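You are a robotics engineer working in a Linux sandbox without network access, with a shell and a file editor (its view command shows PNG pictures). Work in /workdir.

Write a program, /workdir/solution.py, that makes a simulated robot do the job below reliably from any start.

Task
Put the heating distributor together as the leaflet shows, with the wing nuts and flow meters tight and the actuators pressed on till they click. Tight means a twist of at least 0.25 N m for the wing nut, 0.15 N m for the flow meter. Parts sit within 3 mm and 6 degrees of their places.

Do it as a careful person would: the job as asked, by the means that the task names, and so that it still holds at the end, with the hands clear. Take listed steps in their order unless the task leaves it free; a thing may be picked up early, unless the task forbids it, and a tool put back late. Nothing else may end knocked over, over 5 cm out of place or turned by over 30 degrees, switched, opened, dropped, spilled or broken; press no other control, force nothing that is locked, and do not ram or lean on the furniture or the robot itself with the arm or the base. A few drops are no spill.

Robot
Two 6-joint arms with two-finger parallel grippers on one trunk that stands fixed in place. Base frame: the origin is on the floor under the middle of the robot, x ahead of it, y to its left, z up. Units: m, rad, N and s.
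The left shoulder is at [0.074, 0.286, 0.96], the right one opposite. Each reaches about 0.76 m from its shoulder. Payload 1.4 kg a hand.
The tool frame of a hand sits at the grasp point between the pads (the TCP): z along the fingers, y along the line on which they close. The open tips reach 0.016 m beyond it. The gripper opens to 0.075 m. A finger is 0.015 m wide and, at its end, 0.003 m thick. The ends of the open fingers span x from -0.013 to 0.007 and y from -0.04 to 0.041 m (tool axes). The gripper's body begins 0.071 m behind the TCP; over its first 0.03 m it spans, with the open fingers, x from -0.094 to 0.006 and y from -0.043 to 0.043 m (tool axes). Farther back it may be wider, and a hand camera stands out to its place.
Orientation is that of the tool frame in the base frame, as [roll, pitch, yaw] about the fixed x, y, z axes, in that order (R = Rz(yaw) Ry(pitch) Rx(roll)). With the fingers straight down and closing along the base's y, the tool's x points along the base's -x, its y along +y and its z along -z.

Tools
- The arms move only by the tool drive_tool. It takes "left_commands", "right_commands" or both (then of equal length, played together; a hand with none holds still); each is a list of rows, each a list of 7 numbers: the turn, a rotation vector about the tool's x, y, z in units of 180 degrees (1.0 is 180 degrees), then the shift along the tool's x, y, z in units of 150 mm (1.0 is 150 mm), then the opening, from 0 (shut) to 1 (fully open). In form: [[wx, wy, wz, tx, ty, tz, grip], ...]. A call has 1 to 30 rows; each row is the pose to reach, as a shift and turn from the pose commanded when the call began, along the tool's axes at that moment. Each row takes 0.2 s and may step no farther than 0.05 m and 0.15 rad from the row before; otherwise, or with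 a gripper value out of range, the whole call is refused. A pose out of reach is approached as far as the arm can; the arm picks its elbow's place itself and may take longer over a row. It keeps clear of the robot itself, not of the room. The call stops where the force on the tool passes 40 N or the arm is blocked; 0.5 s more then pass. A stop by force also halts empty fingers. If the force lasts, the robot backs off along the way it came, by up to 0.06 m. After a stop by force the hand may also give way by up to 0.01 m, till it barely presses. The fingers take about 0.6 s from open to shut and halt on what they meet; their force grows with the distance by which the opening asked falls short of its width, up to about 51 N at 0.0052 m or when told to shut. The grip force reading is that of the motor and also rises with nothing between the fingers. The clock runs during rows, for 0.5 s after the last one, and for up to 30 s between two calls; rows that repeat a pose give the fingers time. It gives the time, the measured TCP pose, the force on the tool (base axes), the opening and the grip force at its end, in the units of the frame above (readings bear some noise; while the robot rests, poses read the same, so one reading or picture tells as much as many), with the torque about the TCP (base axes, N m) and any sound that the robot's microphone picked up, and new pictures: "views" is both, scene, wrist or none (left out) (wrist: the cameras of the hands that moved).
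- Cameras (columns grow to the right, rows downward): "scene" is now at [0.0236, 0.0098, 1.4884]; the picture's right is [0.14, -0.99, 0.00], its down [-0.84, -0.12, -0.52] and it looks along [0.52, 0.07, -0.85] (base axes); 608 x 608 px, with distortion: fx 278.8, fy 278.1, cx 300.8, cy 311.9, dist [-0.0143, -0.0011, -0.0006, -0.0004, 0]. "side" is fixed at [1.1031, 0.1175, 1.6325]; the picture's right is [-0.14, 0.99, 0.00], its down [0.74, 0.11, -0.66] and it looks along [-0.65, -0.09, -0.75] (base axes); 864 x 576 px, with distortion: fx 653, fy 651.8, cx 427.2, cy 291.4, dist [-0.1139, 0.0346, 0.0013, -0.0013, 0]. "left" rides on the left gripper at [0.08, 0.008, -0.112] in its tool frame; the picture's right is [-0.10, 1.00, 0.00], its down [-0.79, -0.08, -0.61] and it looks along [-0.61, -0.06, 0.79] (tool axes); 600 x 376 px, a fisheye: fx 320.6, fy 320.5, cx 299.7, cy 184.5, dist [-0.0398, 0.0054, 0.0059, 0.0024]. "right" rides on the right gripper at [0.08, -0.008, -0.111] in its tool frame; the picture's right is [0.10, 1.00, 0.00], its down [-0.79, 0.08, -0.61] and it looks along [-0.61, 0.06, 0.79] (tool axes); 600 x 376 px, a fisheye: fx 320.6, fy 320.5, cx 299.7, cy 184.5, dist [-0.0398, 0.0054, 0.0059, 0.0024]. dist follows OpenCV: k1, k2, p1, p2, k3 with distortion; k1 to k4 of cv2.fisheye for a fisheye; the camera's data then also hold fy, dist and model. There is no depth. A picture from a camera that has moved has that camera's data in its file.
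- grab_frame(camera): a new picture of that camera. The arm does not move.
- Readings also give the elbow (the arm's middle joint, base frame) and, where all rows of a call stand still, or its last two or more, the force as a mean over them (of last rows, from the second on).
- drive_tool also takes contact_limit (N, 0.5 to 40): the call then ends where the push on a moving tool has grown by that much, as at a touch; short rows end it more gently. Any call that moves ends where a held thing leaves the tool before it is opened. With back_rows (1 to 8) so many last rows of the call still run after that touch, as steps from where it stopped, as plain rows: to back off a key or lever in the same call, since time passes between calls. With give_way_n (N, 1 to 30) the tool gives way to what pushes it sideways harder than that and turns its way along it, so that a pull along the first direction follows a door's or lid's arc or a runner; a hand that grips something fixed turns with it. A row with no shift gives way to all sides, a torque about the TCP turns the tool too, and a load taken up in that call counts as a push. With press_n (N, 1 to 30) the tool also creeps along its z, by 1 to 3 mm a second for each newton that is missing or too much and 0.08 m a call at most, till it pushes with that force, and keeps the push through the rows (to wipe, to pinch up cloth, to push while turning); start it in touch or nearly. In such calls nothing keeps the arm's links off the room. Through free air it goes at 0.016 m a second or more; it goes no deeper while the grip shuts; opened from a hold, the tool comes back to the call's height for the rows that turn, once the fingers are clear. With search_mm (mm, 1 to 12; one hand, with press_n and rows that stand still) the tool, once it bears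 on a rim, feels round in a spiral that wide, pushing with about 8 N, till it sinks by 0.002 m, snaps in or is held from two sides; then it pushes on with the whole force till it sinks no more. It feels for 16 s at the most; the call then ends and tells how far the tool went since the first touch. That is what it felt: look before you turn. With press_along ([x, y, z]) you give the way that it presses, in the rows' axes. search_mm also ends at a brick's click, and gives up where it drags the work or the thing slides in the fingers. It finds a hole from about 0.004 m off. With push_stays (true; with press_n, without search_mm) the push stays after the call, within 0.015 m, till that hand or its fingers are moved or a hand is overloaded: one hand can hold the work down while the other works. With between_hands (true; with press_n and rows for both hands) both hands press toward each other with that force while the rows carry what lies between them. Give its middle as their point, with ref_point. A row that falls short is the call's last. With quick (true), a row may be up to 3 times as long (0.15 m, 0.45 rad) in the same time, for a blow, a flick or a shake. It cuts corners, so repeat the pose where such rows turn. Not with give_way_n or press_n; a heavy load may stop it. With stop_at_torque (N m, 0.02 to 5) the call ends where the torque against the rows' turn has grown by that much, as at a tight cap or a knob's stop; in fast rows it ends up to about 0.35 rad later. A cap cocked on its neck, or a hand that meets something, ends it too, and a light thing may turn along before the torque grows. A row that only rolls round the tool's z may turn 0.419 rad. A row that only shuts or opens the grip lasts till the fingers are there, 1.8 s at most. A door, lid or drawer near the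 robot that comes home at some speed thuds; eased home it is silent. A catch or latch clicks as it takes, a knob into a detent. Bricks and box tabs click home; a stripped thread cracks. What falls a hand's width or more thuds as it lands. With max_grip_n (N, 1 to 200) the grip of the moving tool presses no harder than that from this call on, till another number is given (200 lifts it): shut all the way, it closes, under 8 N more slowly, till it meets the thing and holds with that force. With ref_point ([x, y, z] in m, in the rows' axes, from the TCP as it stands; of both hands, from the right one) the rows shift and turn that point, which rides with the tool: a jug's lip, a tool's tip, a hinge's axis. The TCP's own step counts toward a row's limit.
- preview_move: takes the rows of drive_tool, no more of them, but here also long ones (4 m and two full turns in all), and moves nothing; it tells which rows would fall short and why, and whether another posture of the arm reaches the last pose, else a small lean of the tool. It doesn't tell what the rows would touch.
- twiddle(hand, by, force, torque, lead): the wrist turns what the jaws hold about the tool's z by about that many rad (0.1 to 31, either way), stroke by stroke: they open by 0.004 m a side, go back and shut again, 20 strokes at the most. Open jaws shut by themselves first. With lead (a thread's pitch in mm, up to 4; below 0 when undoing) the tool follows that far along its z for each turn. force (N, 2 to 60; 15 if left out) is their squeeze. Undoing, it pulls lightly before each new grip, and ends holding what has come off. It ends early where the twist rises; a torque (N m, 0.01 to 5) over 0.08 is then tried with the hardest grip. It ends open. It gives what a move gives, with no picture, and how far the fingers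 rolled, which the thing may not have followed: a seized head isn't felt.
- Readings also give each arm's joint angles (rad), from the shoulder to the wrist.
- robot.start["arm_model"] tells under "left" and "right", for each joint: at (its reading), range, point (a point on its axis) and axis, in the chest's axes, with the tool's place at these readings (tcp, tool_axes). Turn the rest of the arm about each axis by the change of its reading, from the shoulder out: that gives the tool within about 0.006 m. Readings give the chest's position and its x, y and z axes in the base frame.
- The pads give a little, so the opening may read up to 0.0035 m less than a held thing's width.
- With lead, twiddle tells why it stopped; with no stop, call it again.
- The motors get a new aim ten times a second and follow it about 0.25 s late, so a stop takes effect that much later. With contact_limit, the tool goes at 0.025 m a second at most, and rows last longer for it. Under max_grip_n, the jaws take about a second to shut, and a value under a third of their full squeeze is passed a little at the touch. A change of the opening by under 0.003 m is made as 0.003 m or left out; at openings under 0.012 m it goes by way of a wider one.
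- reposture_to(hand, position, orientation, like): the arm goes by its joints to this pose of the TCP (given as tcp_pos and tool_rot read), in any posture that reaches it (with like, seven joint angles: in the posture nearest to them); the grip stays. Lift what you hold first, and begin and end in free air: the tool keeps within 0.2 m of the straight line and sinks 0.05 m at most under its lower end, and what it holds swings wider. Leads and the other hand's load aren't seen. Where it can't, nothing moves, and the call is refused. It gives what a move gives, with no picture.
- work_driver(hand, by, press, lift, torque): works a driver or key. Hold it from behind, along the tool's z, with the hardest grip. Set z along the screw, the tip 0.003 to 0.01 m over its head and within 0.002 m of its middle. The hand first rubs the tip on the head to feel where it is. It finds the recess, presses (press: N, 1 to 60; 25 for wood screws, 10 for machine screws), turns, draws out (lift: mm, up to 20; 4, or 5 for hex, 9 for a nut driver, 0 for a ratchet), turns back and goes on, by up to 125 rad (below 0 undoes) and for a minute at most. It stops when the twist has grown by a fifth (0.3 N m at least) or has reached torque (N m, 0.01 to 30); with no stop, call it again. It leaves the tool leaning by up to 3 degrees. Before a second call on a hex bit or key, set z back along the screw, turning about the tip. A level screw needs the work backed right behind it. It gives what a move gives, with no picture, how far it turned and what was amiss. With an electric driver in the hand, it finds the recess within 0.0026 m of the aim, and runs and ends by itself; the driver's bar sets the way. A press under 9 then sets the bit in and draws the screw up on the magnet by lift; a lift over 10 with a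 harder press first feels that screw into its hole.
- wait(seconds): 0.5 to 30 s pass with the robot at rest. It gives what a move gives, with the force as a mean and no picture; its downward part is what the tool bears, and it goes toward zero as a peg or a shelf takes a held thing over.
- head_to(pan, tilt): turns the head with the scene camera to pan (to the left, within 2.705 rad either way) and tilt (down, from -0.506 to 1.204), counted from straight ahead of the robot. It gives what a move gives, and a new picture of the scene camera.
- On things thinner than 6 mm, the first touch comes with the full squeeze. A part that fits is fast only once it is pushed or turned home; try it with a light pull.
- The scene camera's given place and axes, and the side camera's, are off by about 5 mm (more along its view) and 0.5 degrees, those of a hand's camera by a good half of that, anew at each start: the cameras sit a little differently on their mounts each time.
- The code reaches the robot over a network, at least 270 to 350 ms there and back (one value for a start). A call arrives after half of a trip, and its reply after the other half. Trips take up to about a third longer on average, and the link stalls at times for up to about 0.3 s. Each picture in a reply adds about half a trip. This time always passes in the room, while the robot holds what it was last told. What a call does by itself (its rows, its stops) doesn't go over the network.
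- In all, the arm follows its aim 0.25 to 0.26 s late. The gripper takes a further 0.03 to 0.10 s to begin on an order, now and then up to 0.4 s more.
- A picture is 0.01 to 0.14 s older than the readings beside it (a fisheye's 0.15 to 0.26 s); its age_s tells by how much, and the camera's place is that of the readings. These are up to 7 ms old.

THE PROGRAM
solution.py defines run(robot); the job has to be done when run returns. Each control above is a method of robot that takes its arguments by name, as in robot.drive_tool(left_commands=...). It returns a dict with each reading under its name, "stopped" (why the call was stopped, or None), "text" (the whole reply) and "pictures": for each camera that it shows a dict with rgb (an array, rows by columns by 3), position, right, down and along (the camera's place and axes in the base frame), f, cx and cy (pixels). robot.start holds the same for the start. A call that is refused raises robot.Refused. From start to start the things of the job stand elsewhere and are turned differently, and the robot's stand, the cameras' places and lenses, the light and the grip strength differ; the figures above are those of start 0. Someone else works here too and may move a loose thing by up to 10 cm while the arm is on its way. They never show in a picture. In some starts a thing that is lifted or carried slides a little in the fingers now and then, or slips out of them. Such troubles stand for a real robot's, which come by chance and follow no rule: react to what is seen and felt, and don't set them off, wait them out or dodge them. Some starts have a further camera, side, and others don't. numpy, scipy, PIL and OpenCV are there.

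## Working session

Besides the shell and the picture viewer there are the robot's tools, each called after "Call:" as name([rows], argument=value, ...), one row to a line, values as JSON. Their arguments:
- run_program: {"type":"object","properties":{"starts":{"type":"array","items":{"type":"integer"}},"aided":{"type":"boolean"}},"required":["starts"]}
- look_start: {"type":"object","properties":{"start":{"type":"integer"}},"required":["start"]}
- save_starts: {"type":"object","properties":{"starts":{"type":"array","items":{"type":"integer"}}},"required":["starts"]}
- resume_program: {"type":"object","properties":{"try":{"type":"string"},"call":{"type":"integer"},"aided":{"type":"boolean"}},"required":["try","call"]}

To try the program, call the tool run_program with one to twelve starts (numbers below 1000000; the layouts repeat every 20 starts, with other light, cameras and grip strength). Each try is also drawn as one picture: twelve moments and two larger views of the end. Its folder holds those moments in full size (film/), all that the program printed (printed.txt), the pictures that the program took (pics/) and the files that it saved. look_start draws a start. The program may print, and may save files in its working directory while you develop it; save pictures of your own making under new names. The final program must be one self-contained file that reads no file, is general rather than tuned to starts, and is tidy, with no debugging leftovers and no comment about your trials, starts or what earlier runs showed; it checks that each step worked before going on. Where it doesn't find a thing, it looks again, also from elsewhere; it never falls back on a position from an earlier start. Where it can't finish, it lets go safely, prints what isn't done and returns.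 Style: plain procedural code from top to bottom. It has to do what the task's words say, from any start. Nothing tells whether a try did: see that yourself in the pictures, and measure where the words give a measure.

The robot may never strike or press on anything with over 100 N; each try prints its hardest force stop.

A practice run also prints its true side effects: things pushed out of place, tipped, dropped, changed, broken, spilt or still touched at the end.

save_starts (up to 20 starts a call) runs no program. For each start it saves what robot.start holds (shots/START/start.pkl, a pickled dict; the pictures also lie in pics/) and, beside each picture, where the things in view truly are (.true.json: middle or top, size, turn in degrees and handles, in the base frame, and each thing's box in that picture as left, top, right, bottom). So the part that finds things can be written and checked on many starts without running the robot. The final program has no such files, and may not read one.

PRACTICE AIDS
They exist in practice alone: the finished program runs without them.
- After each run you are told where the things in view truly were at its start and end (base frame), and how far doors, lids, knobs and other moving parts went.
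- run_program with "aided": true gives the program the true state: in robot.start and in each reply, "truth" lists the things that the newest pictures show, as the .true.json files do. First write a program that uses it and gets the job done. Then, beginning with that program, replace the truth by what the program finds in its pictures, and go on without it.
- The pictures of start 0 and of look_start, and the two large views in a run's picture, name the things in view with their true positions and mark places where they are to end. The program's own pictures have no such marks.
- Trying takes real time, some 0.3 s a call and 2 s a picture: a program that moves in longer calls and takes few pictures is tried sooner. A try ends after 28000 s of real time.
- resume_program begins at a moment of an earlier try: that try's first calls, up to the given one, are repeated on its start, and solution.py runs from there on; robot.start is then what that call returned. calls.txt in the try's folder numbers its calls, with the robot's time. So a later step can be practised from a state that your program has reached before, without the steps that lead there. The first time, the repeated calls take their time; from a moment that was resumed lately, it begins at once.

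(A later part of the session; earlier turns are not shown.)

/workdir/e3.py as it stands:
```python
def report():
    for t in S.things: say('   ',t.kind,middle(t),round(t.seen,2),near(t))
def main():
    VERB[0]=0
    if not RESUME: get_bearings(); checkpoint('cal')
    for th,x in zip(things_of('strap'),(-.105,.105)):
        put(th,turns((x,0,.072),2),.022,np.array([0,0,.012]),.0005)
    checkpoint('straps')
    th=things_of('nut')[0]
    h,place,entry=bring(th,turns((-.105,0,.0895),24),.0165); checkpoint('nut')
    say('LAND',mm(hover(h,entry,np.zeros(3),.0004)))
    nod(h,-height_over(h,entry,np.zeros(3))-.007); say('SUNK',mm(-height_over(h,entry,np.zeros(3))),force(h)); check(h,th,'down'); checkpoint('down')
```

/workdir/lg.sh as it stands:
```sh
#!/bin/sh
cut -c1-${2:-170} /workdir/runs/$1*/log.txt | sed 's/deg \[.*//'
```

Call:
resume_program(try="026_start3", call=138, aided=true)

```text
start 3: the program ran to its end; ended at 663 s after 175 calls; force stops 0; side effects: none; picture: runs/027_start3/film.png
truly, at the start (base frame, m): distributor stand middle [0.501, 0.206, 0.793], turned -95.0 degrees; red flow bar middle [0.504, 0.489, 0.788], turned -6.0 degrees; blue return bar middle [0.512, 0.576, 0.788], turned -6.0 degrees; clamp strap middle [0.311, 0.328, 0.747], turned 0.0 degrees; clamp strap middle [0.318, 0.123, 0.747], turned 14.0 degrees; wing nut middle [0.361, -0.117, 0.748], turned 90.0 degrees; wing nut middle [0.309, -0.204, 0.748], turned -174.0 degrees; flow meter middle [0.62, 0.01, 0.753], turned -172.0 degrees; valve actuator middle [0.7, -0.149, 0.76], turned -124.0 degrees; flow meter middle [0.61, -0.121, 0.753], turned -19.0 degrees; valve actuator middle [0.52, -0.232, 0.76], turned -53.0 degrees; flow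 meter middle [0.333, -0.007, 0.753], turned 63.0 degrees; valve actuator middle [0.426, -0.228, 0.76], turned 126.0 degrees; thumb screw middle [0.35, -0.429, 0.762], turned -90.0 degrees; thumb screw middle [0.35, -0.471, 0.762], turned -90.0 degrees; thumb screw middle [0.35, -0.387, 0.762], turned -90.0 degrees
truly, at the end (base frame, m): distributor stand middle [0.501, 0.206, 0.793], turned -95.0 degrees; red flow bar middle [0.557, 0.217, 0.804], turned -95.0 degrees; blue return bar middle [0.448, 0.227, 0.804], turned -95.0 degrees; clamp strap middle [0.487, 0.1, 0.843], turned -94.0 degrees; clamp strap middle [0.51, 0.31, 0.822], turned 85.0 degrees; wing nut middle [0.361, -0.117, 0.748], turned 90.0 degrees; wing nut middle [0.295, -0.323, 0.748], turned 179.0 degrees; flow meter middle [0.62, 0.01, 0.753], turned -172.0 degrees; valve actuator middle [0.7, -0.149, 0.76], turned -124.0 degrees; flow meter middle [0.61, -0.121, 0.753], turned -19.0 degrees; valve actuator middle [0.52, -0.232, 0.76], turned -53.0 degrees; flow meter middle [0.333, -0.007, 0.753], turned 63.0 degrees; valve actuator middle [0.426, -0.228, 0.76], turned 126.0 degrees; thumb screw middle [0.35, -0.345, 0.762], turned -90.0 degrees; thumb screw middle [0.35, -0.387, 0.762], turned -90.0 degrees; screw holder middle [0.35, -0.408, 0.751], turned -90.0 degrees
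Traceback (most recent call last):
  File "solution.py", line 1528, in run
    main()
    ~~~~^^
  File "solution.py", line 1569, in main
    h,place,entry=bring(th,turns((-.105,0,.0895),24),.0165); checkpoint('nut')
                  ~~~~~^^^^^^^^^^^^^^^^^^^^^^^^^^^^^^^^^^^^
  File "solution.py", line 1547, in bring
    h,place=fetch(thing,places); entry=lifted(place,rise)
    ^^^^^^^
TypeError: cannot unpack non-iterable NoneType object
```

```bash
cd /workdir; ./lg.sh 027 130 | grep -v "stand 0\|load 0" | tail -52
```

```text
[237 t463] hover [-0.1  3.3 -4.3] mm [0.6 0.3 0.6] deg ([0.488, 0.099, 0.851], -95.0, 2)
[243 t472] hover [-0.2  0.3  0.2] mm [ 0.5  0.3 -0.5] deg ([0.489, 0.102, 0.847], -94.0, 2)
[243 t472] LAND [ 0.2 -0.2  0. ]
[244 t474] SUNK -1.4 ([-4.5, 1.7, 1.8], [0.02, 0.05, 0.02])
[245 t474] down [103.9   0.9  96. ] ([0.488, 0.102, 0.844], -94.0, 2) ([0.501, 0.206, 0.793], -95.0, 0)
[247 t477] hover [ 1.2 -1.2 -3.3] mm [ 0.7  0.6 -0.7] deg ([0.489, 0.101, 0.851], -94.0, 3)
[251 t483] hover [ 0.   0.4 -0.3] mm [-0.1  0.2  0. ] deg ([0.491, 0.1, 0.848], -95.0, 2)
[251 t483] LAND [-0.1 -0.4  0. ]
[252 t485] SUNK -0.2 ([-1.3, 0.5, 2.5], [0.04, 0.07, 0.01])
[253 t485] down [105.8   2.5  95.6] ([0.49, 0.1, 0.844], -95.0, 1) ([0.501, 0.206, 0.793], -95.0, 0)
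[255 t488] hover [-6.2  1.3 -3.1] mm [0.1 0.4 0.4] deg ([0.491, 0.099, 0.85], -95.0, 2)
[262 t498] hover [ 0.5 -0.7  2.5] mm [-0.3  0.1 -0.4] deg ([0.485, 0.101, 0.846], -95.0, 1)
[267 t505] hover [ 0.1 -0.1 -1. ] mm [-0.2  0.1  0.1] deg ([0.485, 0.101, 0.849], -95.0, 1)
[267 t505] LAND [-0.4  0.2  0. ]
[268 t508] SUNK -1.0 ([-6.0, 2.2, 1.5], [-0.01, 0.0, 0.03])
[269 t508] down [104.7  -3.1  95.3] ([0.485, 0.101, 0.844], -95.0, 1) ([0.501, 0.206, 0.793], -95.0, 0)
[271 t513] LEFT 21.3 ([4.5, -2.9, 12.6], [0.14, 0.17, 0.08])
[275 t519] placed ([0.487, 0.1, 0.843], -94.0, 17)
[275 t519] checkpoint straps
[275 t519] plan nut right 2 0.0 0.042 5.0 [ 0.295  -0.336   0.7484]
[279 t535] locate nut 0.73 0.74 69 [1.4 1.7 0.7] mm [0.1 0.  0.6] deg
[282 t539] locate nut 0.67 0.69 63 [ 0.2 -0.7 -0.1] mm [-0.   0.   0.6] deg
[283 t542] at grasp [-0.4 -0.  -0.6] mm [-0.3  0.2  0.1] deg
[284 t544] closed 0.0409 26.7 ([-1.2, -0.2, 0.7], [0.03, -0.01, 0.0])
[292 t559] locate nut 0.55 0.74 52 [-0.9  0.3 -0. ] mm [ 0.   0.1 -4.8] deg
[292 t559] plan nut left 1 0.0 0.042 40.5 [0.5122 0.3088 0.8298]
[292 t559] SETBACK no clear way for the right arm
[292 t559] plan nut left 1 0.0 0.042 40.5 [0.5122 0.3088 0.8298]
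[292 t559] SETBACK no clear way for the right arm
[292 t559] plan nut left 1 0.0 0.042 40.5 [0.5122 0.3088 0.8298]
[297 t585] locate nut 0.10 -0.16 9 [-0.2  0.1  0. ] mm [-0.   0.   0.3] deg
[297 t585] SETBACK the nut is not where it was
[301 t605] locate nut 0.47 0.61 43 [-2.  -0.6 -0.2] mm [-0.   0.   4.2] deg
[301 t605] plan nut left 1 0.0 0.042 40.5 [0.5122 0.3088 0.8298]
[305 t624] locate nut 0.07 -0.17 7 [ 1.5  0.4 -0.2] mm [-0.   0.  -0.8] deg
[305 t624] SETBACK the nut is not where it was
[309 t644] locate nut 0.42 0.59 38 [0.2 0.7 0. ] mm [ 0.   0.  -0.2] deg
[309 t644] plan nut left 1 0.0 0.042 40.5 [0.5122 0.3088 0.8298]
[313 t663] locate nut 0.04 -0.19 4 [-0.7  0.  -0. ] mm [ 0.  -0.   0.3] deg
[313 t663] SETBACK the nut is not where it was
[313 t663] Traceback (most recent call last):
  File "solution.py", line 1528, in run
    main()
    ~~~~^^
  File "solution.py", line 1569, in main
    h,place,entry=bring(th,turns((-.105,0,.0895),24),.0165); checkpoint('nut')
                  ~~~~~^^^^^^^^^^^^^^^^^^^^^^^^^^^^^^^^^^^^
  File "solution.py", line 1547, in bring
    h,place=fetch(thing,places); entry=lifted(place,rise)
    ^^^^^^^
TypeError: cannot unpack non-iterable NoneType object
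```

```bash
cd /workdir; ls; wc -l src/*.py e2.py e3.py
```

```text
b1.pkl
b1.py
b2.py
build.py
bundle.py
c1.py
c2.py
c3.py
c4.py
c5.pkl
c5.py
c6.py
c7.pkl
c7.py
c8.pkl
c8.py
cal.pkl
cam0.py
d1.py
d2.pkl
d2.py
d3.py
d3_0.pkl
d3_1.pkl
ds.pkl
ds.py
dump.py
e1.py
e2.py
e3.py
exp.py
g1.py
g2.py
g3.py
g4.py
g5.py
g6.py
g7.py
g8.py
g9.py
id1.py
id2.py
id3.py
k.py
k1.py
lg.sh
lib0.py
off.py
pan.py
pics
pl.py
runs
sheet.py
shots
solution.py
src
start0
sv.py
t.py
t1.py
t1.txt
t2.txt
v
vis0.py
   73 src/dev.py
  307 src/p1_base.py
  162 src/p2_shapes.py
  177 src/p3_vision.py
   74 src/p3b_match.py
  168 src/p3c_find.py
  138 src/p4_plan.py
  144 src/p5_calib.py
  135 src/p6_carry.py
  129 src/p7_skills.py
   31 src/p8_screw.py
   20 e2.py
   12 e3.py
 1570 total
```

```bash
cd /workdir; cat src/p1_base.py
```

```text
"""Assemble the heating distributor: bars, straps, wing nuts, flow meters, actuators.

Lengths are in metres unless a name or docstring says mm. A pose is a 4x4 matrix in the base frame.
"""
import functools
import itertools
from types import SimpleNamespace

import cv2
import numpy as np
from scipy import ndimage
from scipy.optimize import least_squares
from scipy.spatial import ConvexHull
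from scipy.spatial.transform import Rotation

TABLE = 0.74
HANDS = ('left', 'right')
X, Y, Z = np.eye(3)
S = SimpleNamespace()


class Setback(Exception):
    """A step did not work out; the caller looks again and retries."""


# ---------------------------------------------------------------- geometry

def unit(v):
    return v / (np.linalg.norm(v, axis=-1, keepdims=True) + 1e-12)


def spin(axis, angle):
    """Rotation matrix about the x (0), y (1) or z (2) axis."""
    i, j = (axis + 1) % 3, (axis + 2) % 3
    matrix = np.eye(3)
    matrix[i, i] = matrix[j, j] = np.cos(angle)
    matrix[j, i] = np.sin(angle)
    matrix[i, j] = -matrix[j, i]
    return matrix


def pose(position=(0, 0, 0), rotation=np.eye(3)):
    matrix = np.eye(4)
    matrix[:3, :3], matrix[:3, 3] = rotation, position
    return matrix


def inverse(a):
    return pose(-a[:3, :3].T @ a[:3, 3], a[:3, :3].T)


def apply(a, points):
    return np.asarray(points, float) @ a[:3, :3].T + a[:3, 3]


def to_vector(a):
    return np.r_[a[:3, 3], Rotation.from_matrix(a[:3, :3]).as_rotvec()]


def from_vector(v):
    return pose(v[:3], Rotation.from_rotvec(np.array(v[3:], float)).as_matrix())


def lifted(a, height):
    return pose(Z * height) @ a


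def backed(a, distance):
    return a @ pose(-Z * distance)


def turned_about(where, centre, angle):
    return pose(centre, spin(2, angle)) @ pose(-centre) @ where


def apart(a, b):
    """Distance and angle between two poses."""
    step = to_vector(inverse(a) @ b)
    return np.linalg.norm(step[:3]), np.linalg.norm(step[3:])


def heading(v):
    return np.arctan2(v[1], v[0])


# ---------------------------------------------------------------- arm kinematics
# Joints: base yaw, shoulder, elbow, wrist pitch, wrist yaw, roll.

BASE = {'left': np.array([0.06, 0.3, 0.96]), 'right': np.array([0.06, -0.3, 0.96])}
SIGN = {'left': np.array([-1, 1, 1, 1, -1, -1]), 'right': np.ones(6)}
LOW = np.array([-2.5, -1.535, 0.33, -1.535, -1.535, -2.059])
HIGH = np.array([2.5, 2.059, 3.054, 1.535, 1.535, 2.059])
AXES = (2, 1, 1, 1, 0, 2)
LINKS = np.array([[0.02, 0, 0], [0, 0, 0.264], [-0.06, 0, 0.245], [0, 0, 0.074], [0, 0, 0], [0.044, 0, 0.1663]])
FRICTION = np.array([[-4.8, -24, -20, -15, -13.7, -12], [3.4, 17, 14, 14, 12.7, 10]]) / 1000
STIFFNESS = np.array([80, 80, 80, 10, 10, 10])
BAR_CENTRE, BAR_WEIGHT = np.array([-0.016, 0, 0]), 7.5
BACKLASH = np.array([0.0029, 0.001, 0.0004, 0.0008, 0.0023, 0.0008])


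def chain(hand, q):
    """The tool pose, and a point on and the direction of each joint axis."""
    rotation, point, points, axes = np.eye(3), BASE[hand] + S.arm[hand].shift, [], []
    for axis, angle, link in zip(AXES, q, LINKS):
        points.append(point)
        axes.append(rotation[:, axis])
        rotation = rotation @ spin(axis, angle)
        point = point + rotation @ link
    return pose(point, rotation), np.array(points), np.array(axes)


def forward(hand, q):
    return chain(hand, q)[0]


def as_read(hand, q):
    """The tool pose that the robot itself reckons from its motors' angles."""
    return pose(-S.arm[hand].shift) @ forward(hand, q)


def solve_many(hand, tools):
    """Joint angles for an array of tool poses; a pose out of reach gets a straight elbow."""
    rotation = tools[..., :3, :3]
    wrist = tools[..., :3, 3] - rotation @ LINKS[5] - BASE[hand] - S.arm[hand].shift
    yaw = np.arctan2(wrist[..., 1], wrist[..., 0])
    ahead = np.cos(yaw) * rotation[..., 0, 2] + np.sin(yaw) * rotation[..., 1, 2]
    aside = np.cos(yaw)[..., None] * rotation[..., 1, :] - np.sin(yaw)[..., None] * rotation[..., 0, :]
    pitch = np.arctan2(ahead, rotation[..., 2, 2]) % (2 * np.pi)
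    out = np.hypot(wrist[..., 0], wrist[..., 1]) - LINKS[0, 0] - LINKS[3, 2] * np.sin(pitch)
    up = wrist[..., 2] - LINKS[3, 2] * np.cos(pitch)
    upper, fore = LINKS[1, 2], np.hypot(LINKS[2, 0], LINKS[2, 2])
    bend = np.arccos(np.clip((out ** 2 + up ** 2 - upper ** 2 - fore ** 2) / (2 * upper * fore), -1, 1))
    shoulder = np.arctan2(out, up) - np.arctan2(fore * np.sin(bend), upper + fore * np.cos(bend))
    elbow = bend + np.arctan2(-LINKS[2, 0], LINKS[2, 2])
    return np.stack([yaw, shoulder, elbow, pitch - shoulder - elbow, -np.arcsin(np.clip(aside[..., 2], -1, 1)),
                     np.arctan2(aside[..., 0], aside[..., 1])], -1)


def solve_joints(hand, tool, margin=0.0):
    """Joint angles that reach a tool pose and stay `margin` inside their limits, or None."""
    q = solve_many(hand, tool)
    return q if slack(hand, q) >= margin else None


def slack(hand, q):
    """How far the joints are from their limits, as the motors read them."""
    read = q - S.arm[hand].offset
    return np.minimum(read - LOW, HIGH - read).min(-1)


def pointing(azimuth, tilt=0.0, roll=0.0):
    """Tool rotation with the fingers down, tipped towards an azimuth; at no roll the camera trails."""
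    return spin(2, azimuth) @ spin(1, -tilt) @ spin(2, roll) @ np.diag([-1.0, 1, -1])


def bearing(hand, point):
    return heading(point - BASE[hand])


def radius(hand, point):
    return np.linalg.norm((point - BASE[hand])[:2])


# ---------------------------------------------------------------- moving the arms
# A joint stops short of its aim by its friction and yields to loads, so the aims run ahead of the path.

def begin(robot):
    S.robot, S.reply, S.things, S.arm, S.balance = robot, robot.start, [], {}, {}
    S.random, S.head = np.random.default_rng(0), np.eye(4)
    for hand in HANDS:
        S.arm[hand] = SimpleNamespace(offset=np.zeros(6), shift=np.zeros(3), mount=np.eye(4), side=np.zeros(6),
                                      lag=FRICTION.copy(), aim=None, width=0.075, load=None, hold=None, weight=0.0)
        take_over(hand)


def jacobian(hand, q, point):
    _, points, axes = chain(hand, q)
    return np.hstack([np.cross(axes, point - points), axes]).T


def readings(hand):
    """The motors' angles, refined by the steadier reading of the tool's pose."""
    q = SIGN[hand] * (np.array(S.reply[hand + '_joint angles'])[[0, 1, 3, 4, 5, 6]] - [0, 0, 0, 0, np.pi / 2, 0])
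    tool, weight = as_read(hand, q), np.repeat([8.0, 1.5], 3)
    turn = Rotation.from_euler('xyz', S.reply[hand + '_tool_rot']) * Rotation.from_matrix(tool[:3, :3].T)
    miss = weight * np.r_[S.reply[hand + '_tcp_pos'] - tool[:3, 3], turn.as_rotvec()]
    effect = weight[:, None] * jacobian(hand, q, forward(hand, q)[:3, 3])
    return q + np.linalg.solve(effect.T @ effect + 0.2 * np.eye(6), effect.T @ miss)


def joints(hand):
    return readings(hand) + S.arm[hand].offset - BACKLASH * S.arm[hand].side


def tool_pose(hand):
    return forward(hand, joints(hand))


def opening(hand):
    return S.reply[hand + '_opening']


def take_over(hand):
    """Command the pose that the arm has, so that its aim is known again."""
    S.arm[hand].aim = readings(hand)
    tool = as_read(hand, S.arm[hand].aim)
    try:
        S.reply = S.robot.reposture_to(hand=hand, position=tool[:3, 3].tolist(), like=list(S.reply[hand + '_joint angles']),
                                       orientation=Rotation.from_matrix(tool[:3, :3]).as_euler('xyz').tolist())
    except S.robot.Refused:
        pass


def drive(hand, aims, width=None, **options):
    """Send motor aims as rows. Returns whether all of them were played."""
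    arm = S.arm[hand]
    steps = [] if width is None or abs(width - arm.width) < 0.001 else [arm.aim]
    arm.width = arm.width if width is None else float(np.clip(width, 0, 0.075))
    for before, after in zip([arm.aim] + list(aims), aims):
        distance, angle = apart(forward(hand, before), forward(hand, after))
        count = int(max(distance / 0.04, angle / 0.125, np.abs(after - before).max() / 0.2)) + 1
        steps += list(np.linspace(before, after, count + 1)[1:])
    for first in range(0, len(steps), 30):
        part, start = steps[first:first + 30], inverse(forward(hand, arm.aim))
        rows = [np.r_[to_vector(start @ forward(hand, q))[[3, 4, 5, 0, 1, 2]], arm.width] for q in part]
        rows = np.array(rows) / [np.pi, np.pi, np.pi, 0.15, 0.15, 0.15, 0.075]
        S.reply = S.robot.drive_tool(**{hand + '_commands': rows.tolist()}, **options)
        arm.aim = part[-1]
        if S.reply['stopped'] or 'out of reach' in S.reply['text']:
            take_over(hand)
            return False
    return True


def aim_for(hand, q, lead, push=0.0):
    """The aim that brings the joints to `q` from the side `lead`, bearing the load and pushing down."""
    arm, tool = S.arm[hand], forward(hand, q)
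    aim = q - arm.offset + arm.lag.mean(0) + lead * (arm.lag[1] - arm.lag[0]) / 2
    aim += BACKLASH * np.where(lead == 0, arm.side, lead) - push * jacobian(hand, q, tool[:3, 3])[2] / STIFFNESS
    if arm.weight:
        aim += arm.weight * jacobian(hand, q, apply(tool @ arm.hold, BAR_CENTRE))[2] / STIFFNESS
    return np.clip(aim, LOW + 0.01, HIGH - 0.01)


def follow(hand, path, width=None, free=True, push=0.0, **options):
    """Move through joint positions, one row each. A free move teaches how far the joints lag."""
    arm = S.arm[hand]
    before = readings(hand)
    start = last = joints(hand)
    lead, side, aims = np.zeros(6), arm.side, []
    for q in path:
        moving = np.abs(q - last) > 0.0012
        lead, last = np.where(moving, np.sign(q - last), lead), np.where(moving, q, last)
        aims += [] if aims else [aim_for(hand, start, 0.7 * lead)]
        aims.append(aim_for(hand, q, lead, push * min(1, len(aims) / min(len(path), 4))))
    done = drive(hand, aims + aims[-1:], width, **options)
    moved = readings(hand) - before
    arm.side = np.where(np.abs(np.array(path) - start).max(0) > 0.03, lead, np.clip(side + moved / BACKLASH, -1, 1))
    if free and done:
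        miss = np.clip(path[-1] - joints(hand), -0.02, 0.02)
        arm.lag = np.clip(arm.lag + 0.4 * miss * [lead < 0, lead > 0], FRICTION - 0.02, FRICTION + 0.02)
    return done


def straight(hand, start, goal, stride=0.01):
    """Joint positions along a straight line of the tool, or None."""
    distance, angle = apart(start, goal)
    count = int(max(distance / stride, angle / (6 * stride))) + 1
    step = to_vector(inverse(start) @ goal)
    path = [solve_joints(hand, start @ from_vector(step * k / count)) for k in range(1, count + 1)]
    return None if any(q is None for q in path) else path


def shift(hand, goal, stride=0.01, **options):
    path = straight(hand, tool_pose(hand), goal, stride)
    if path is None:
        raise Setback('the %s arm cannot go straight to its goal' % hand)
    return follow(hand, path, **options)


def settle(hand, goal, point, way, within, slop=(0.004, 0.03)):
    """Bring a point of the tool frame onto the line along `way` through its goal.

    The last millimetres are left to the wrist, which sticks least. `slop` is the error along the line and the
    angle that may remain.
    """
    across = np.eye(3) - np.outer(way, way)
    for attempt in range(9):
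        q = joints(hand)
        tool = forward(hand, q)
        miss = apply(goal, point) - apply(tool, point)
        rough = abs(miss @ way) > slop[0] or apart(tool, goal)[1] > slop[1] or np.linalg.norm(across @ miss) > 0.005
        if rough and attempt < 4:
            shift(hand, goal, 0.005)
        elif np.linalg.norm(across @ miss) > within:
            effect = across @ jacobian(hand, q, apply(tool, point))[:3, 3:5]
            q[3:5] += np.linalg.solve(effect.T @ effect + 1e-4 * np.eye(2), effect.T @ miss)
            follow(hand, [q])
        else:
            break


def set_jaws(hand, width, force=200):
    """Open or shut the fingers, with the joints slack."""
    drive(hand, [aim_for(hand, joints(hand), np.zeros(6))] * 2, width, max_grip_n=force)
```

```bash
cd /workdir; cat src/p2_shapes.py src/p3_vision.py
```

```text
# ---------------------------------------------------------------- shapes, as sets of convex solids (given in mm)

WOOD, STEEL, BRASS, RED, BLUE, WHITE, GREY, BEECH, GLASS, HAND = range(10)
ALONG_X = spin(1, np.pi / 2)


def solid(corners, stuff, pitch=3.0):
    """A convex solid, with samples (point, direction, both face normals) every `pitch` mm of its edges."""
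    corners = np.array(corners, float) / 1000
    hull, samples = ConvexHull(corners), []
    for i, (triangle, neighbours) in enumerate(zip(hull.simplices, hull.neighbors)):
        for k, j in enumerate(neighbours):
            a, b = corners[np.delete(triangle, k)]
            normals, length = hull.equations[[i, j], :3], np.linalg.norm(b - a)
            if pitch and j > i and normals[0] @ normals[1] < 0.99999 and length > 0.0008:
                count = max(1, round(1000 * length / pitch))
                samples += [np.r_[a + (b - a) * (n + 0.5) / count, (b - a) / length, normals.ravel()]
                            for n in range(count)]
    distinct = np.unique(hull.equations.round(5) + 0.0, axis=0, return_index=True)[1]
    return SimpleNamespace(planes=hull.equations[distinct], edges=np.reshape(samples, (-1, 12)),
                           triangles=corners[hull.simplices], stuff=stuff)


def box(xs, ys, zs, stuff, pitch=3.0):
    return solid(list(itertools.product(xs, ys, zs)), stuff, pitch)


def rod(rings, stuff, at=(0, 0, 0), turn=np.eye(3), sides=20, pitch=2.0):
    """A body of revolution through rings of (radius, height)."""
    grow = 1 if sides < 10 else 2 / (1 + np.cos(np.pi / sides))
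    corners = [spin(2, 2 * np.pi * k / sides) @ (grow * r, 0, z) for r, z in rings for k in range(sides)]
    return solid(apply(pose(at, turn), corners), stuff, pitch)


def shape(solids):
    triangles = np.vstack([s.triangles for s in solids])
    low, high = triangles.min((0, 1)), triangles.max((0, 1))
    return SimpleNamespace(planes=np.vstack([s.planes for s in solids]), triangles=triangles,
                           first=np.cumsum([0] + [len(s.planes) for s in solids[:-1]]),
                           stuff=np.array([s.stuff for s in solids]), edges=np.vstack([s.edges for s in solids]),
                           edge_stuff=np.repeat([s.stuff for s in solids], [len(s.edges) for s in solids]),
                           low=low, high=high, corners=np.array(list(itertools.product(*zip(low, high)))))


def skin(form, pitch):
    """Points about `pitch` apart all over a shape."""
    points = [form.triangles.reshape(-1, 3)]
    for corners in form.triangles:
        n = int(np.linalg.norm(corners - corners[[1, 2, 0]], axis=1).max() / pitch) + 1
        points.append(np.array([(i, j, n - i - j) for i in range(n + 1) for j in range(n + 1 - i)]) / n @ corners)
    points = np.vstack(points)
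    return points[np.unique((points / pitch).round(), axis=0, return_index=True)[1]]


def stand_shape():
    """Origin on the table under the middle; FLOW lies at +y and the valve ends go to -x."""
    solids = [box((-135, 135), (-98, 98), (0, 18), WOOD),
              box((-88.1, 88.1), (18.9, 91.1), (18, 18.3), RED), box((-88.1, 88.1), (-91.1, -18.9), (18, 18.3), BLUE)]
    for side in (-1, 1):
        across = (side * 95, side * 115)
        solids += [box(across, (-75, 75), (18, 50), STEEL, 6), box(across, (-93, 93), (18, 21), STEEL, 0),
                   rod([(3.9, 50), (3.9, 105), (3, 106)], STEEL, (side * 105, 0, 0), sides=12, pitch=3)]
        solids += [box(across, (y - 2, y + 2), (50, 70), STEEL, 0) for y in (-75, -35, 35, 75)]
    return shape(solids)


def bar_shape(colour):
    """Origin in the middle of the tube, bosses up, valve end at -x."""
    section = [(y * a, z * b) for y, z in ((16.9, 12), (15.5, 15.5), (12, 16.9)) for a in (-1, 1) for b in (-1, 1)]
    solids = [solid([(x, y, z) for x in (-119, 119) for y, z in section], STEEL, 6),
              rod([(21, 119), (21, 130)], BRASS, turn=ALONG_X, sides=8), box((130, 138), (-7.3, 7.3), (-7.3, 7.3), BRASS),
              rod([(21, -130), (21, -119)], BRASS, turn=ALONG_X, sides=8),
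              rod([(13.9, -168), (13.9, -130)], STEEL, turn=ALONG_X, sides=14, pitch=4),
              box((-172, -127.3), (-5.3, 5.3), (23.8, 33.8), colour)]
    solids += [box((-90, 90), (side * 16.9, side * 17.1), (-5.2, 5.2), colour, 5) for side in (-1, 1)]
    for x in (-50, 0, 50):
        r = 13 if colour == RED else 13.9
        solids += [rod([(10, -41), (10, -16.9)], BRASS, (x, 0, 0), sides=10, pitch=4),
                   rod([(r, 16.9), (r, 27.3), (r - 0.7, 28)], BRASS, (x, 0, 0))]
    return shape(solids)


def strap_shape():
    """Origin on the table under the hole, length along y."""
    hole = [(4.9 * np.cos(a), 4.9 * np.sin(a)) for a in np.linspace(0, 2 * np.pi, 13)]
    rim = [(11, 0), (11, 6), (11, 77), (0, 77), (-11, 77), (-11, 6), (-11, 0)]
    rim += [(-x, -y) for x, y in rim[1:]]
    plate = [solid([(x, y, z) for x, y in hole[k:k + 2] + rim[k:k + 2] for z in (12, 15)], STEEL) for k in range(12)]
    return shape(plate + [box((-11, 11), (side * 74, side * 77), (0, 12), STEEL) for side in (-1, 1)])


def nut_shape():
    """Like the other small parts: origin in the middle of the underside, axis along z. Wings along x."""
    outline = [(7, 1.5), (16.4, 6.9), (20.9, 17), (17.4, 22), (11.7, 20.9), (7, 11.7)]
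    wings = [solid([(side * x, y, z) for x, z in outline for y in (-1.4, 1.4)], STEEL, 1.2) for side in (-1, 1)]
    return shape([rod([(8.3, 0), (8.3, 10)], STEEL)] + wings)


def meter_shape():
    return shape([rod([(5.9, 0), (6.8, 1), (6.8, 11)], BRASS, sides=14), rod([(11.6, 11), (11.6, 16)], BRASS, sides=12),
                  rod([(11.5, 16), (13, 17.5), (13, 32.5), (11.5, 34)], RED),
                  rod([(7.2, 34), (7.2, 62), (5.2, 64)], GLASS, sides=14)])


def actuator_shape():
    return shape([rod([(18, 0), (18, 14.7)], GREY, sides=24),
                  rod([(18, 14.7), (20, 17.2), (20, 45.6), (16.4, 50)], WHITE, sides=24),
                  rod([(7.4, 50), (7.4, 52.5)], BLUE, sides=14)])


@functools.lru_cache(None)
def finger_shape(width):
    """Both fingers in the tool frame at an opening in mm."""
    tip = [(5.9, 0, 16), (5.9, 3, 16), (-7.5, 0, 14.5), (-7.5, 2, 14.5)]
    knee = [(7, 0, -11), (-25.9, 0, -11), (6.1, 7.6, -11), (-25.9, 4, -11)]
    root = [(7, 4, -50), (7.1, 22.5, -50), (-54, 0, -50), (-54, 20, -50)]
    return shape([solid([(x, side * (width / 2 + y), z) for x, y, z in corners], HAND, pitch)
                  for side in (-1, 1) for corners, pitch in ((tip + knee, 1.5), (knee + root, 3))])


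@functools.lru_cache(None)
def palm_shape(width):
    """Finger carriers, body and camera in the tool frame."""
    reach = max(43, width / 2 + 30)
    return shape([box((-95, 8), (-reach, reach), (-71, -52), HAND, 0), box((-94, 8), (-44, 44), (-101, -71), HAND, 0)])


CAMERA = shape([solid([(x, y, z) for x, z in ((69.7, -120), (90.3, -104), (85.6, -140.5), (106, -124.6)) for y in (-21, 21)],
                      HAND, 0), box((-15, 72), (-15, 15), (-134, -114), HAND, 0)])
SHAPES = {'stand': stand_shape(), 'red bar': bar_shape(RED), 'blue bar': bar_shape(BLUE), 'strap': strap_shape(),
          'nut': nut_shape(), 'meter': meter_shape(), 'actuator': actuator_shape(),
          'holder': shape([box((-92, 92), (-28, 28), (0, 22), BEECH)]),
          'rest': shape([box((-115, 115), (-72, 72), (0, 8), BEECH)]
                        + [box((side * 95, side * 115), (-72, 72), (0, 37), BEECH) for side in (-1, 1)]),
          'leaflet': shape([solid([(x, y, z) for x in (-215, 215) for y, z in ((0, 0), (175, 255), (195, 255), (195, 0))], WHITE, 10)])}
TRUNK = shape([box((-80, 145), (-445, 445), (815, 875), HAND, 0), box((-70, 70), (-70, 70), (0, 1500), HAND, 0)])


class Thing:
    """Something on the table. `seen`: from how far a hand last saw it. `place`: its pose on the stand, once there."""
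    place, seen = None, 1.0


def add_thing(kind, where):
    thing = Thing()
    thing.kind, thing.pose, thing.shape = kind, where, SHAPES[kind]
    S.things.append(thing)
    return thing


def things_of(*kinds):
    return [thing for thing in S.things if thing.kind in kinds]


def centre_of(form, where):
    return apply(where, (form.low + form.high) / 2)


def middle(thing):
    return centre_of(thing.shape, thing.pose)


# ---------------------------------------------------------------- pictures

# Mean and spread of log(R/G), log(B/G) and log(G) for each stuff, counted from the table's wood.
TINT = np.array([[0, 0, -.05], [-.15, .23, -.25], [.07, -.35, -.3], [.9, .28, -.85], [-.64, .76, -.45], [-.14, .215, .57],
                 [-.18, .26, .05], [.11, -.07, -.1], [-.09, .19, .12], [-.14, .22, -.6]], np.float32)
SPREAD = np.array([[.04, .055, .3], [.045, .055, .35], [.08, .1, .5], [.22, .12, .5], [.15, .15, .4], [.04, .05, .2],
                   [.04, .05, .27], [.04, .055, .35], [.08, .06, .25], [.045, .055, .35]], np.float32)


def look(camera):
    """A new picture, with the camera's corrected pose."""
    picture = S.robot.grab_frame(camera=camera)['pictures'][camera]
    left, _, right = np.linalg.svd(np.array([picture['right'], picture['down'], picture['along']]).T)
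    view = SimpleNamespace(camera=camera, rgb=picture['rgb'], lens=picture, screens=[], match=None,
                           pose=pose(picture['position'], left @ right))
    view.linear = cv2.GaussianBlur((view.rgb.astype(np.float32) / 255) ** 2.2, (0, 0), 0.6)
    if camera in HANDS:
        arm, width = S.arm[camera], round(1000 * opening(camera))
        view.joints = joints(camera) - arm.offset
        view.mount = inverse(as_read(camera, readings(camera))) @ view.pose
        view.tool = tool_pose(camera)
        view.pose = view.tool @ arm.mount @ view.mount
        view.screens = [(finger_shape(width), view.tool), (palm_shape(width), view.tool)]
    else:
        view.pose = S.head @ view.pose
    return view


def project(view, local):
    """Pixels of points in the camera's frame."""
    lens, k = view.lens, view.lens['dist']
    if lens['model'] == 'fisheye':
        off = np.hypot(local[..., 0], local[..., 1]) + 1e-12
        angle = np.arctan2(off, local[..., 2])
        flat = local[..., :2] * (angle * np.polyval([k[3], k[2], k[1], k[0], 1], angle ** 2) / off)[..., None]
    else:
        a, b = local[..., 0] / local[..., 2], local[..., 1] / local[..., 2]
        r = a * a + b * b
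        scale = np.polyval([k[4], k[1], k[0], 1], r)
        flat = np.stack([a * scale + 2 * k[2] * a * b + k[3] * (r + 2 * a * a),
                         b * scale + k[2] * (r + 2 * b * b) + 2 * k[3] * a * b], -1)
    return flat * [lens['f'], lens['fy']] + [lens['cx'], lens['cy']]


def pixels(view, points):
    return project(view, apply(inverse(view.pose), points))


def in_frame(view, points, border=5):
    local = apply(inverse(view.pose), points)
    at = project(view, local)
    return (unit(local)[..., 2] > 0.3) & np.all((at > border) & (at < np.array(view.rgb.shape[1::-1]) - border), -1)


def rays(view, at):
    """Directions in the base frame through pixels."""
    lens, at = view.lens, np.array(at, float)
    matrix = np.array([[lens['f'], 0, lens['cx']], [0, lens['fy'], lens['cy']], [0, 0, 1]])
    undistort = cv2.fisheye.undistortPoints if lens['model'] == 'fisheye' else cv2.undistortPoints
    flat = undistort(at.reshape(-1, 1, 2), matrix, np.array(lens['dist'], float)).reshape(at.shape)
    return unit(np.concatenate([flat, np.ones_like(flat[..., :1])], -1)) @ view.pose[:3, :3].T


def on_plane(view, at, height):
    ray = rays(view, at)
    return view.pose[:3, 3] + ray * ((height - view.pose[2, 3]) / np.minimum(ray[..., 2:], -1e-3))


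def cast(scene, origin, directions):
    """Distance to and stuff of what rays hit first among (shape, pose) pairs; wood where they hit nothing."""
    nearest, stuff = np.full(len(directions), np.inf), np.full(len(directions), WOOD)
    for form, where in scene:
        start, along = apply(inverse(where), origin), directions @ where[:3, :3] + 1e-12
        ends = np.sort([(form.low - start) / along, (form.high - start) / along], axis=0)
        near = np.nonzero(ends[0].max(1) <= ends[1].min(1))[0]
        slope = along[near] @ form.planes[:, :3].T + 1e-15
        meet = -(form.planes[:, :3] @ start + form.planes[:, 3]) / slope
        enter = np.maximum.reduceat(np.where(slope < 0, meet, -np.inf), form.first, axis=1)
        leave = np.minimum.reduceat(np.where(slope > 0, meet, np.inf), form.first, axis=1)
        enter[(enter > leave) | (enter < 0)] = np.inf
        hit = enter.min(1) < nearest[near]
        nearest[near[hit]], stuff[near[hit]] = enter.min(1)[hit], form.stuff[enter.argmin(1)[hit]]
    return nearest, stuff


def tints(rgb):
    level = np.log(rgb + 10.0)
    return np.stack([level[..., 0] - level[..., 1], level[..., 2] - level[..., 1], level[..., 1]], -1)


# ---------------------------------------------------------------- fitting a shape's outline to a picture

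def outline(view, form, where, others):
    """Visible edge samples between two stuffs: the samples, stuff inside and outside, and the way outwards."""
    edges = form.edges
    sight = edges[:, :3] - apply(inverse(where), view.pose[:3, 3])
    rim = ((sight * edges[:, 6:9]).sum(1) < 0) != ((sight * edges[:, 9:]).sum(1) < 0)
    rim &= in_frame(view, apply(where, edges[:, :3]))
    edges, sight, own = edges[rim], sight[rim], form.edge_stuff[rim]
    distance = np.linalg.norm(sight, axis=1)
    out = unit(np.cross(sight, edges[:, 3:6]))
    out *= np.sign((out * (edges[:, 6:9] + edges[:, 9:])).sum(1) + 1e-9)[:, None]
    probes = np.vstack([unit(sight) + out * k / view.lens['f'] for k in (-0.05, -1.5, 1.5)])
    depth, stuff = cast([(form, where)] + others, view.pose[:3, 3], unit(probes) @ where[:3, :3].T)
    depth, stuff = depth.reshape(3, -1), stuff.reshape(3, -1)
    seen = (depth[0] > distance - 0.002) & (depth[2] > distance - 0.004)
    seen &= (stuff[0] == own) & (stuff[1] == own) & (stuff[2] != own)
    return edges[seen], own[seen], stuff[2, seen], out[seen]


def find_edges(view, form, where, others, reach):
    """For each outline sample: how the pose moves it, how far off the picture's edge is, and how clear it is."""
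    edges, inner, outer, out = outline(view, form, where, others)
    if not len(edges):
        return np.zeros((0, 6)), np.zeros(0), np.zeros(0)
    relative = inverse(view.pose) @ where
    local = apply(relative, edges[:, :3])
    at = project(view, local)
    flow = np.stack([(project(view, local + 1e-5 * relative[:3, k]) - at) / 1e-5 for k in range(3)], -1)
    along = unit(np.einsum('nij,nj->ni', flow, edges[:, 3:6]))
    normal = along[:, ::-1] * [1, -1]
    normal *= np.sign(np.einsum('ni,nij,nj->n', normal, flow, out))[:, None]
    pull = np.einsum('ni,nij->nj', normal, flow)
    steps = np.arange(-reach - 2, reach + 2.1, 0.5)
    line = at[:, None] + steps[:, None] * normal[:, None]
    profile = np.mean([cv2.remap(view.linear, (line + k * along[:, None]).astype(np.float32), None, cv2.INTER_LINEAR,
                                 borderMode=cv2.BORDER_REPLICATE) for k in (-1, 0, 1)], axis=0)
    shown = 255 * profile ** (1 / 2.2)
    tint, contrast = tints(shown), TINT[inner] - TINT[outer]
    weight = contrast / (SPREAD[inner] ** 2 + SPREAD[outer] ** 2)
    likeness = np.einsum('nsk,nk->ns', tint[:, :-8] - tint[:, 8:], weight / (weight * contrast).sum(1)[:, None])
    slope = np.linalg.norm(profile[:, 5:-3] - profile[:, 3:-5], axis=2)
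    sharp = np.linalg.norm(shown[:, 5:-3] - shown[:, 3:-5], axis=2)
    peak = (slope[:, 1:-1] >= slope[:, :-2]) & (slope[:, 1:-1] > slope[:, 2:])
    clear = (np.clip((likeness - 0.15) / 0.4, 0, 1) * sharp / (sharp + 8))[:, 1:-1] * peak
    rows, best = np.arange(len(edges)), (clear * np.exp(-0.5 * (steps[5:-5] / reach) ** 2)).argmax(1)
    a, b, c = (slope[rows, best + k] for k in range(3))
    off = steps[5:-5][best] + 0.5 * np.clip(0.5 * (a - c) / np.minimum(a - 2 * b + c, -1e-6), -1, 1)
    return np.hstack([pull, np.cross(edges[:, :3], pull)]), off, clear[rows, best]


def fit(sightings, guess, doubt, reaches=(10, 7, 5, 3, 2, 2)):
    """Refine a pose. A sighting is (view, shape, shape's pose relative to the fitted one, things in the way).

    `doubt` is the spread of the guess along and about its own axes. Gives the pose, the share and number of
    outline samples that agree, and the information matrix.
    """
    where, prior = guess, np.diag(1 / np.square(doubt))
    for reach in reaches:
        parts = []
        for view, form, relative, others in sightings:
            motion, off, clear = find_edges(view, form, where @ relative, others, reach)
            pull = motion[:, :3] @ relative[:3, :3].T
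            turn = motion[:, 3:] @ relative[:3, :3].T + np.cross(relative[:3, 3], pull)
            parts.append(np.column_stack([pull, turn, off, clear]))
        parts = np.vstack(parts)
        motion, off, clear = parts[:, :6], parts[:, 6], parts[:, 7]
        step, strayed = np.zeros(6), to_vector(inverse(guess) @ where)
        for scale in np.geomspace(reach, max(0.5, reach / 5), 6):
            weight = clear / (1 + ((off - motion @ step) / scale) ** 2) ** 2 / max(1, reach / 3) ** 2
            information = motion.T @ (motion * weight[:, None]) + prior
            step = np.linalg.solve(information, motion.T @ (weight * off) - prior @ strayed)
        where = where @ from_vector(step)
    hits = ((np.abs(off - motion @ step) < 1) & (clear > 0.2)).sum()
    return SimpleNamespace(pose=where, share=hits / max(1, len(off)), hits=hits, information=information)


def scene_around(view, *left_out):
    """What may hide a thing or lie behind it in a view."""
    return view.screens + [(thing.shape, thing.pose) for thing in S.things if thing not in left_out]


def fit_thing(view, thing, doubt, reaches=(10, 7, 5, 3, 2, 2), guess=None):
    sighting = (view, thing.shape, np.eye(4), scene_around(view, thing))
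    return fit([sighting], thing.pose if guess is None else guess, doubt, reaches)
```

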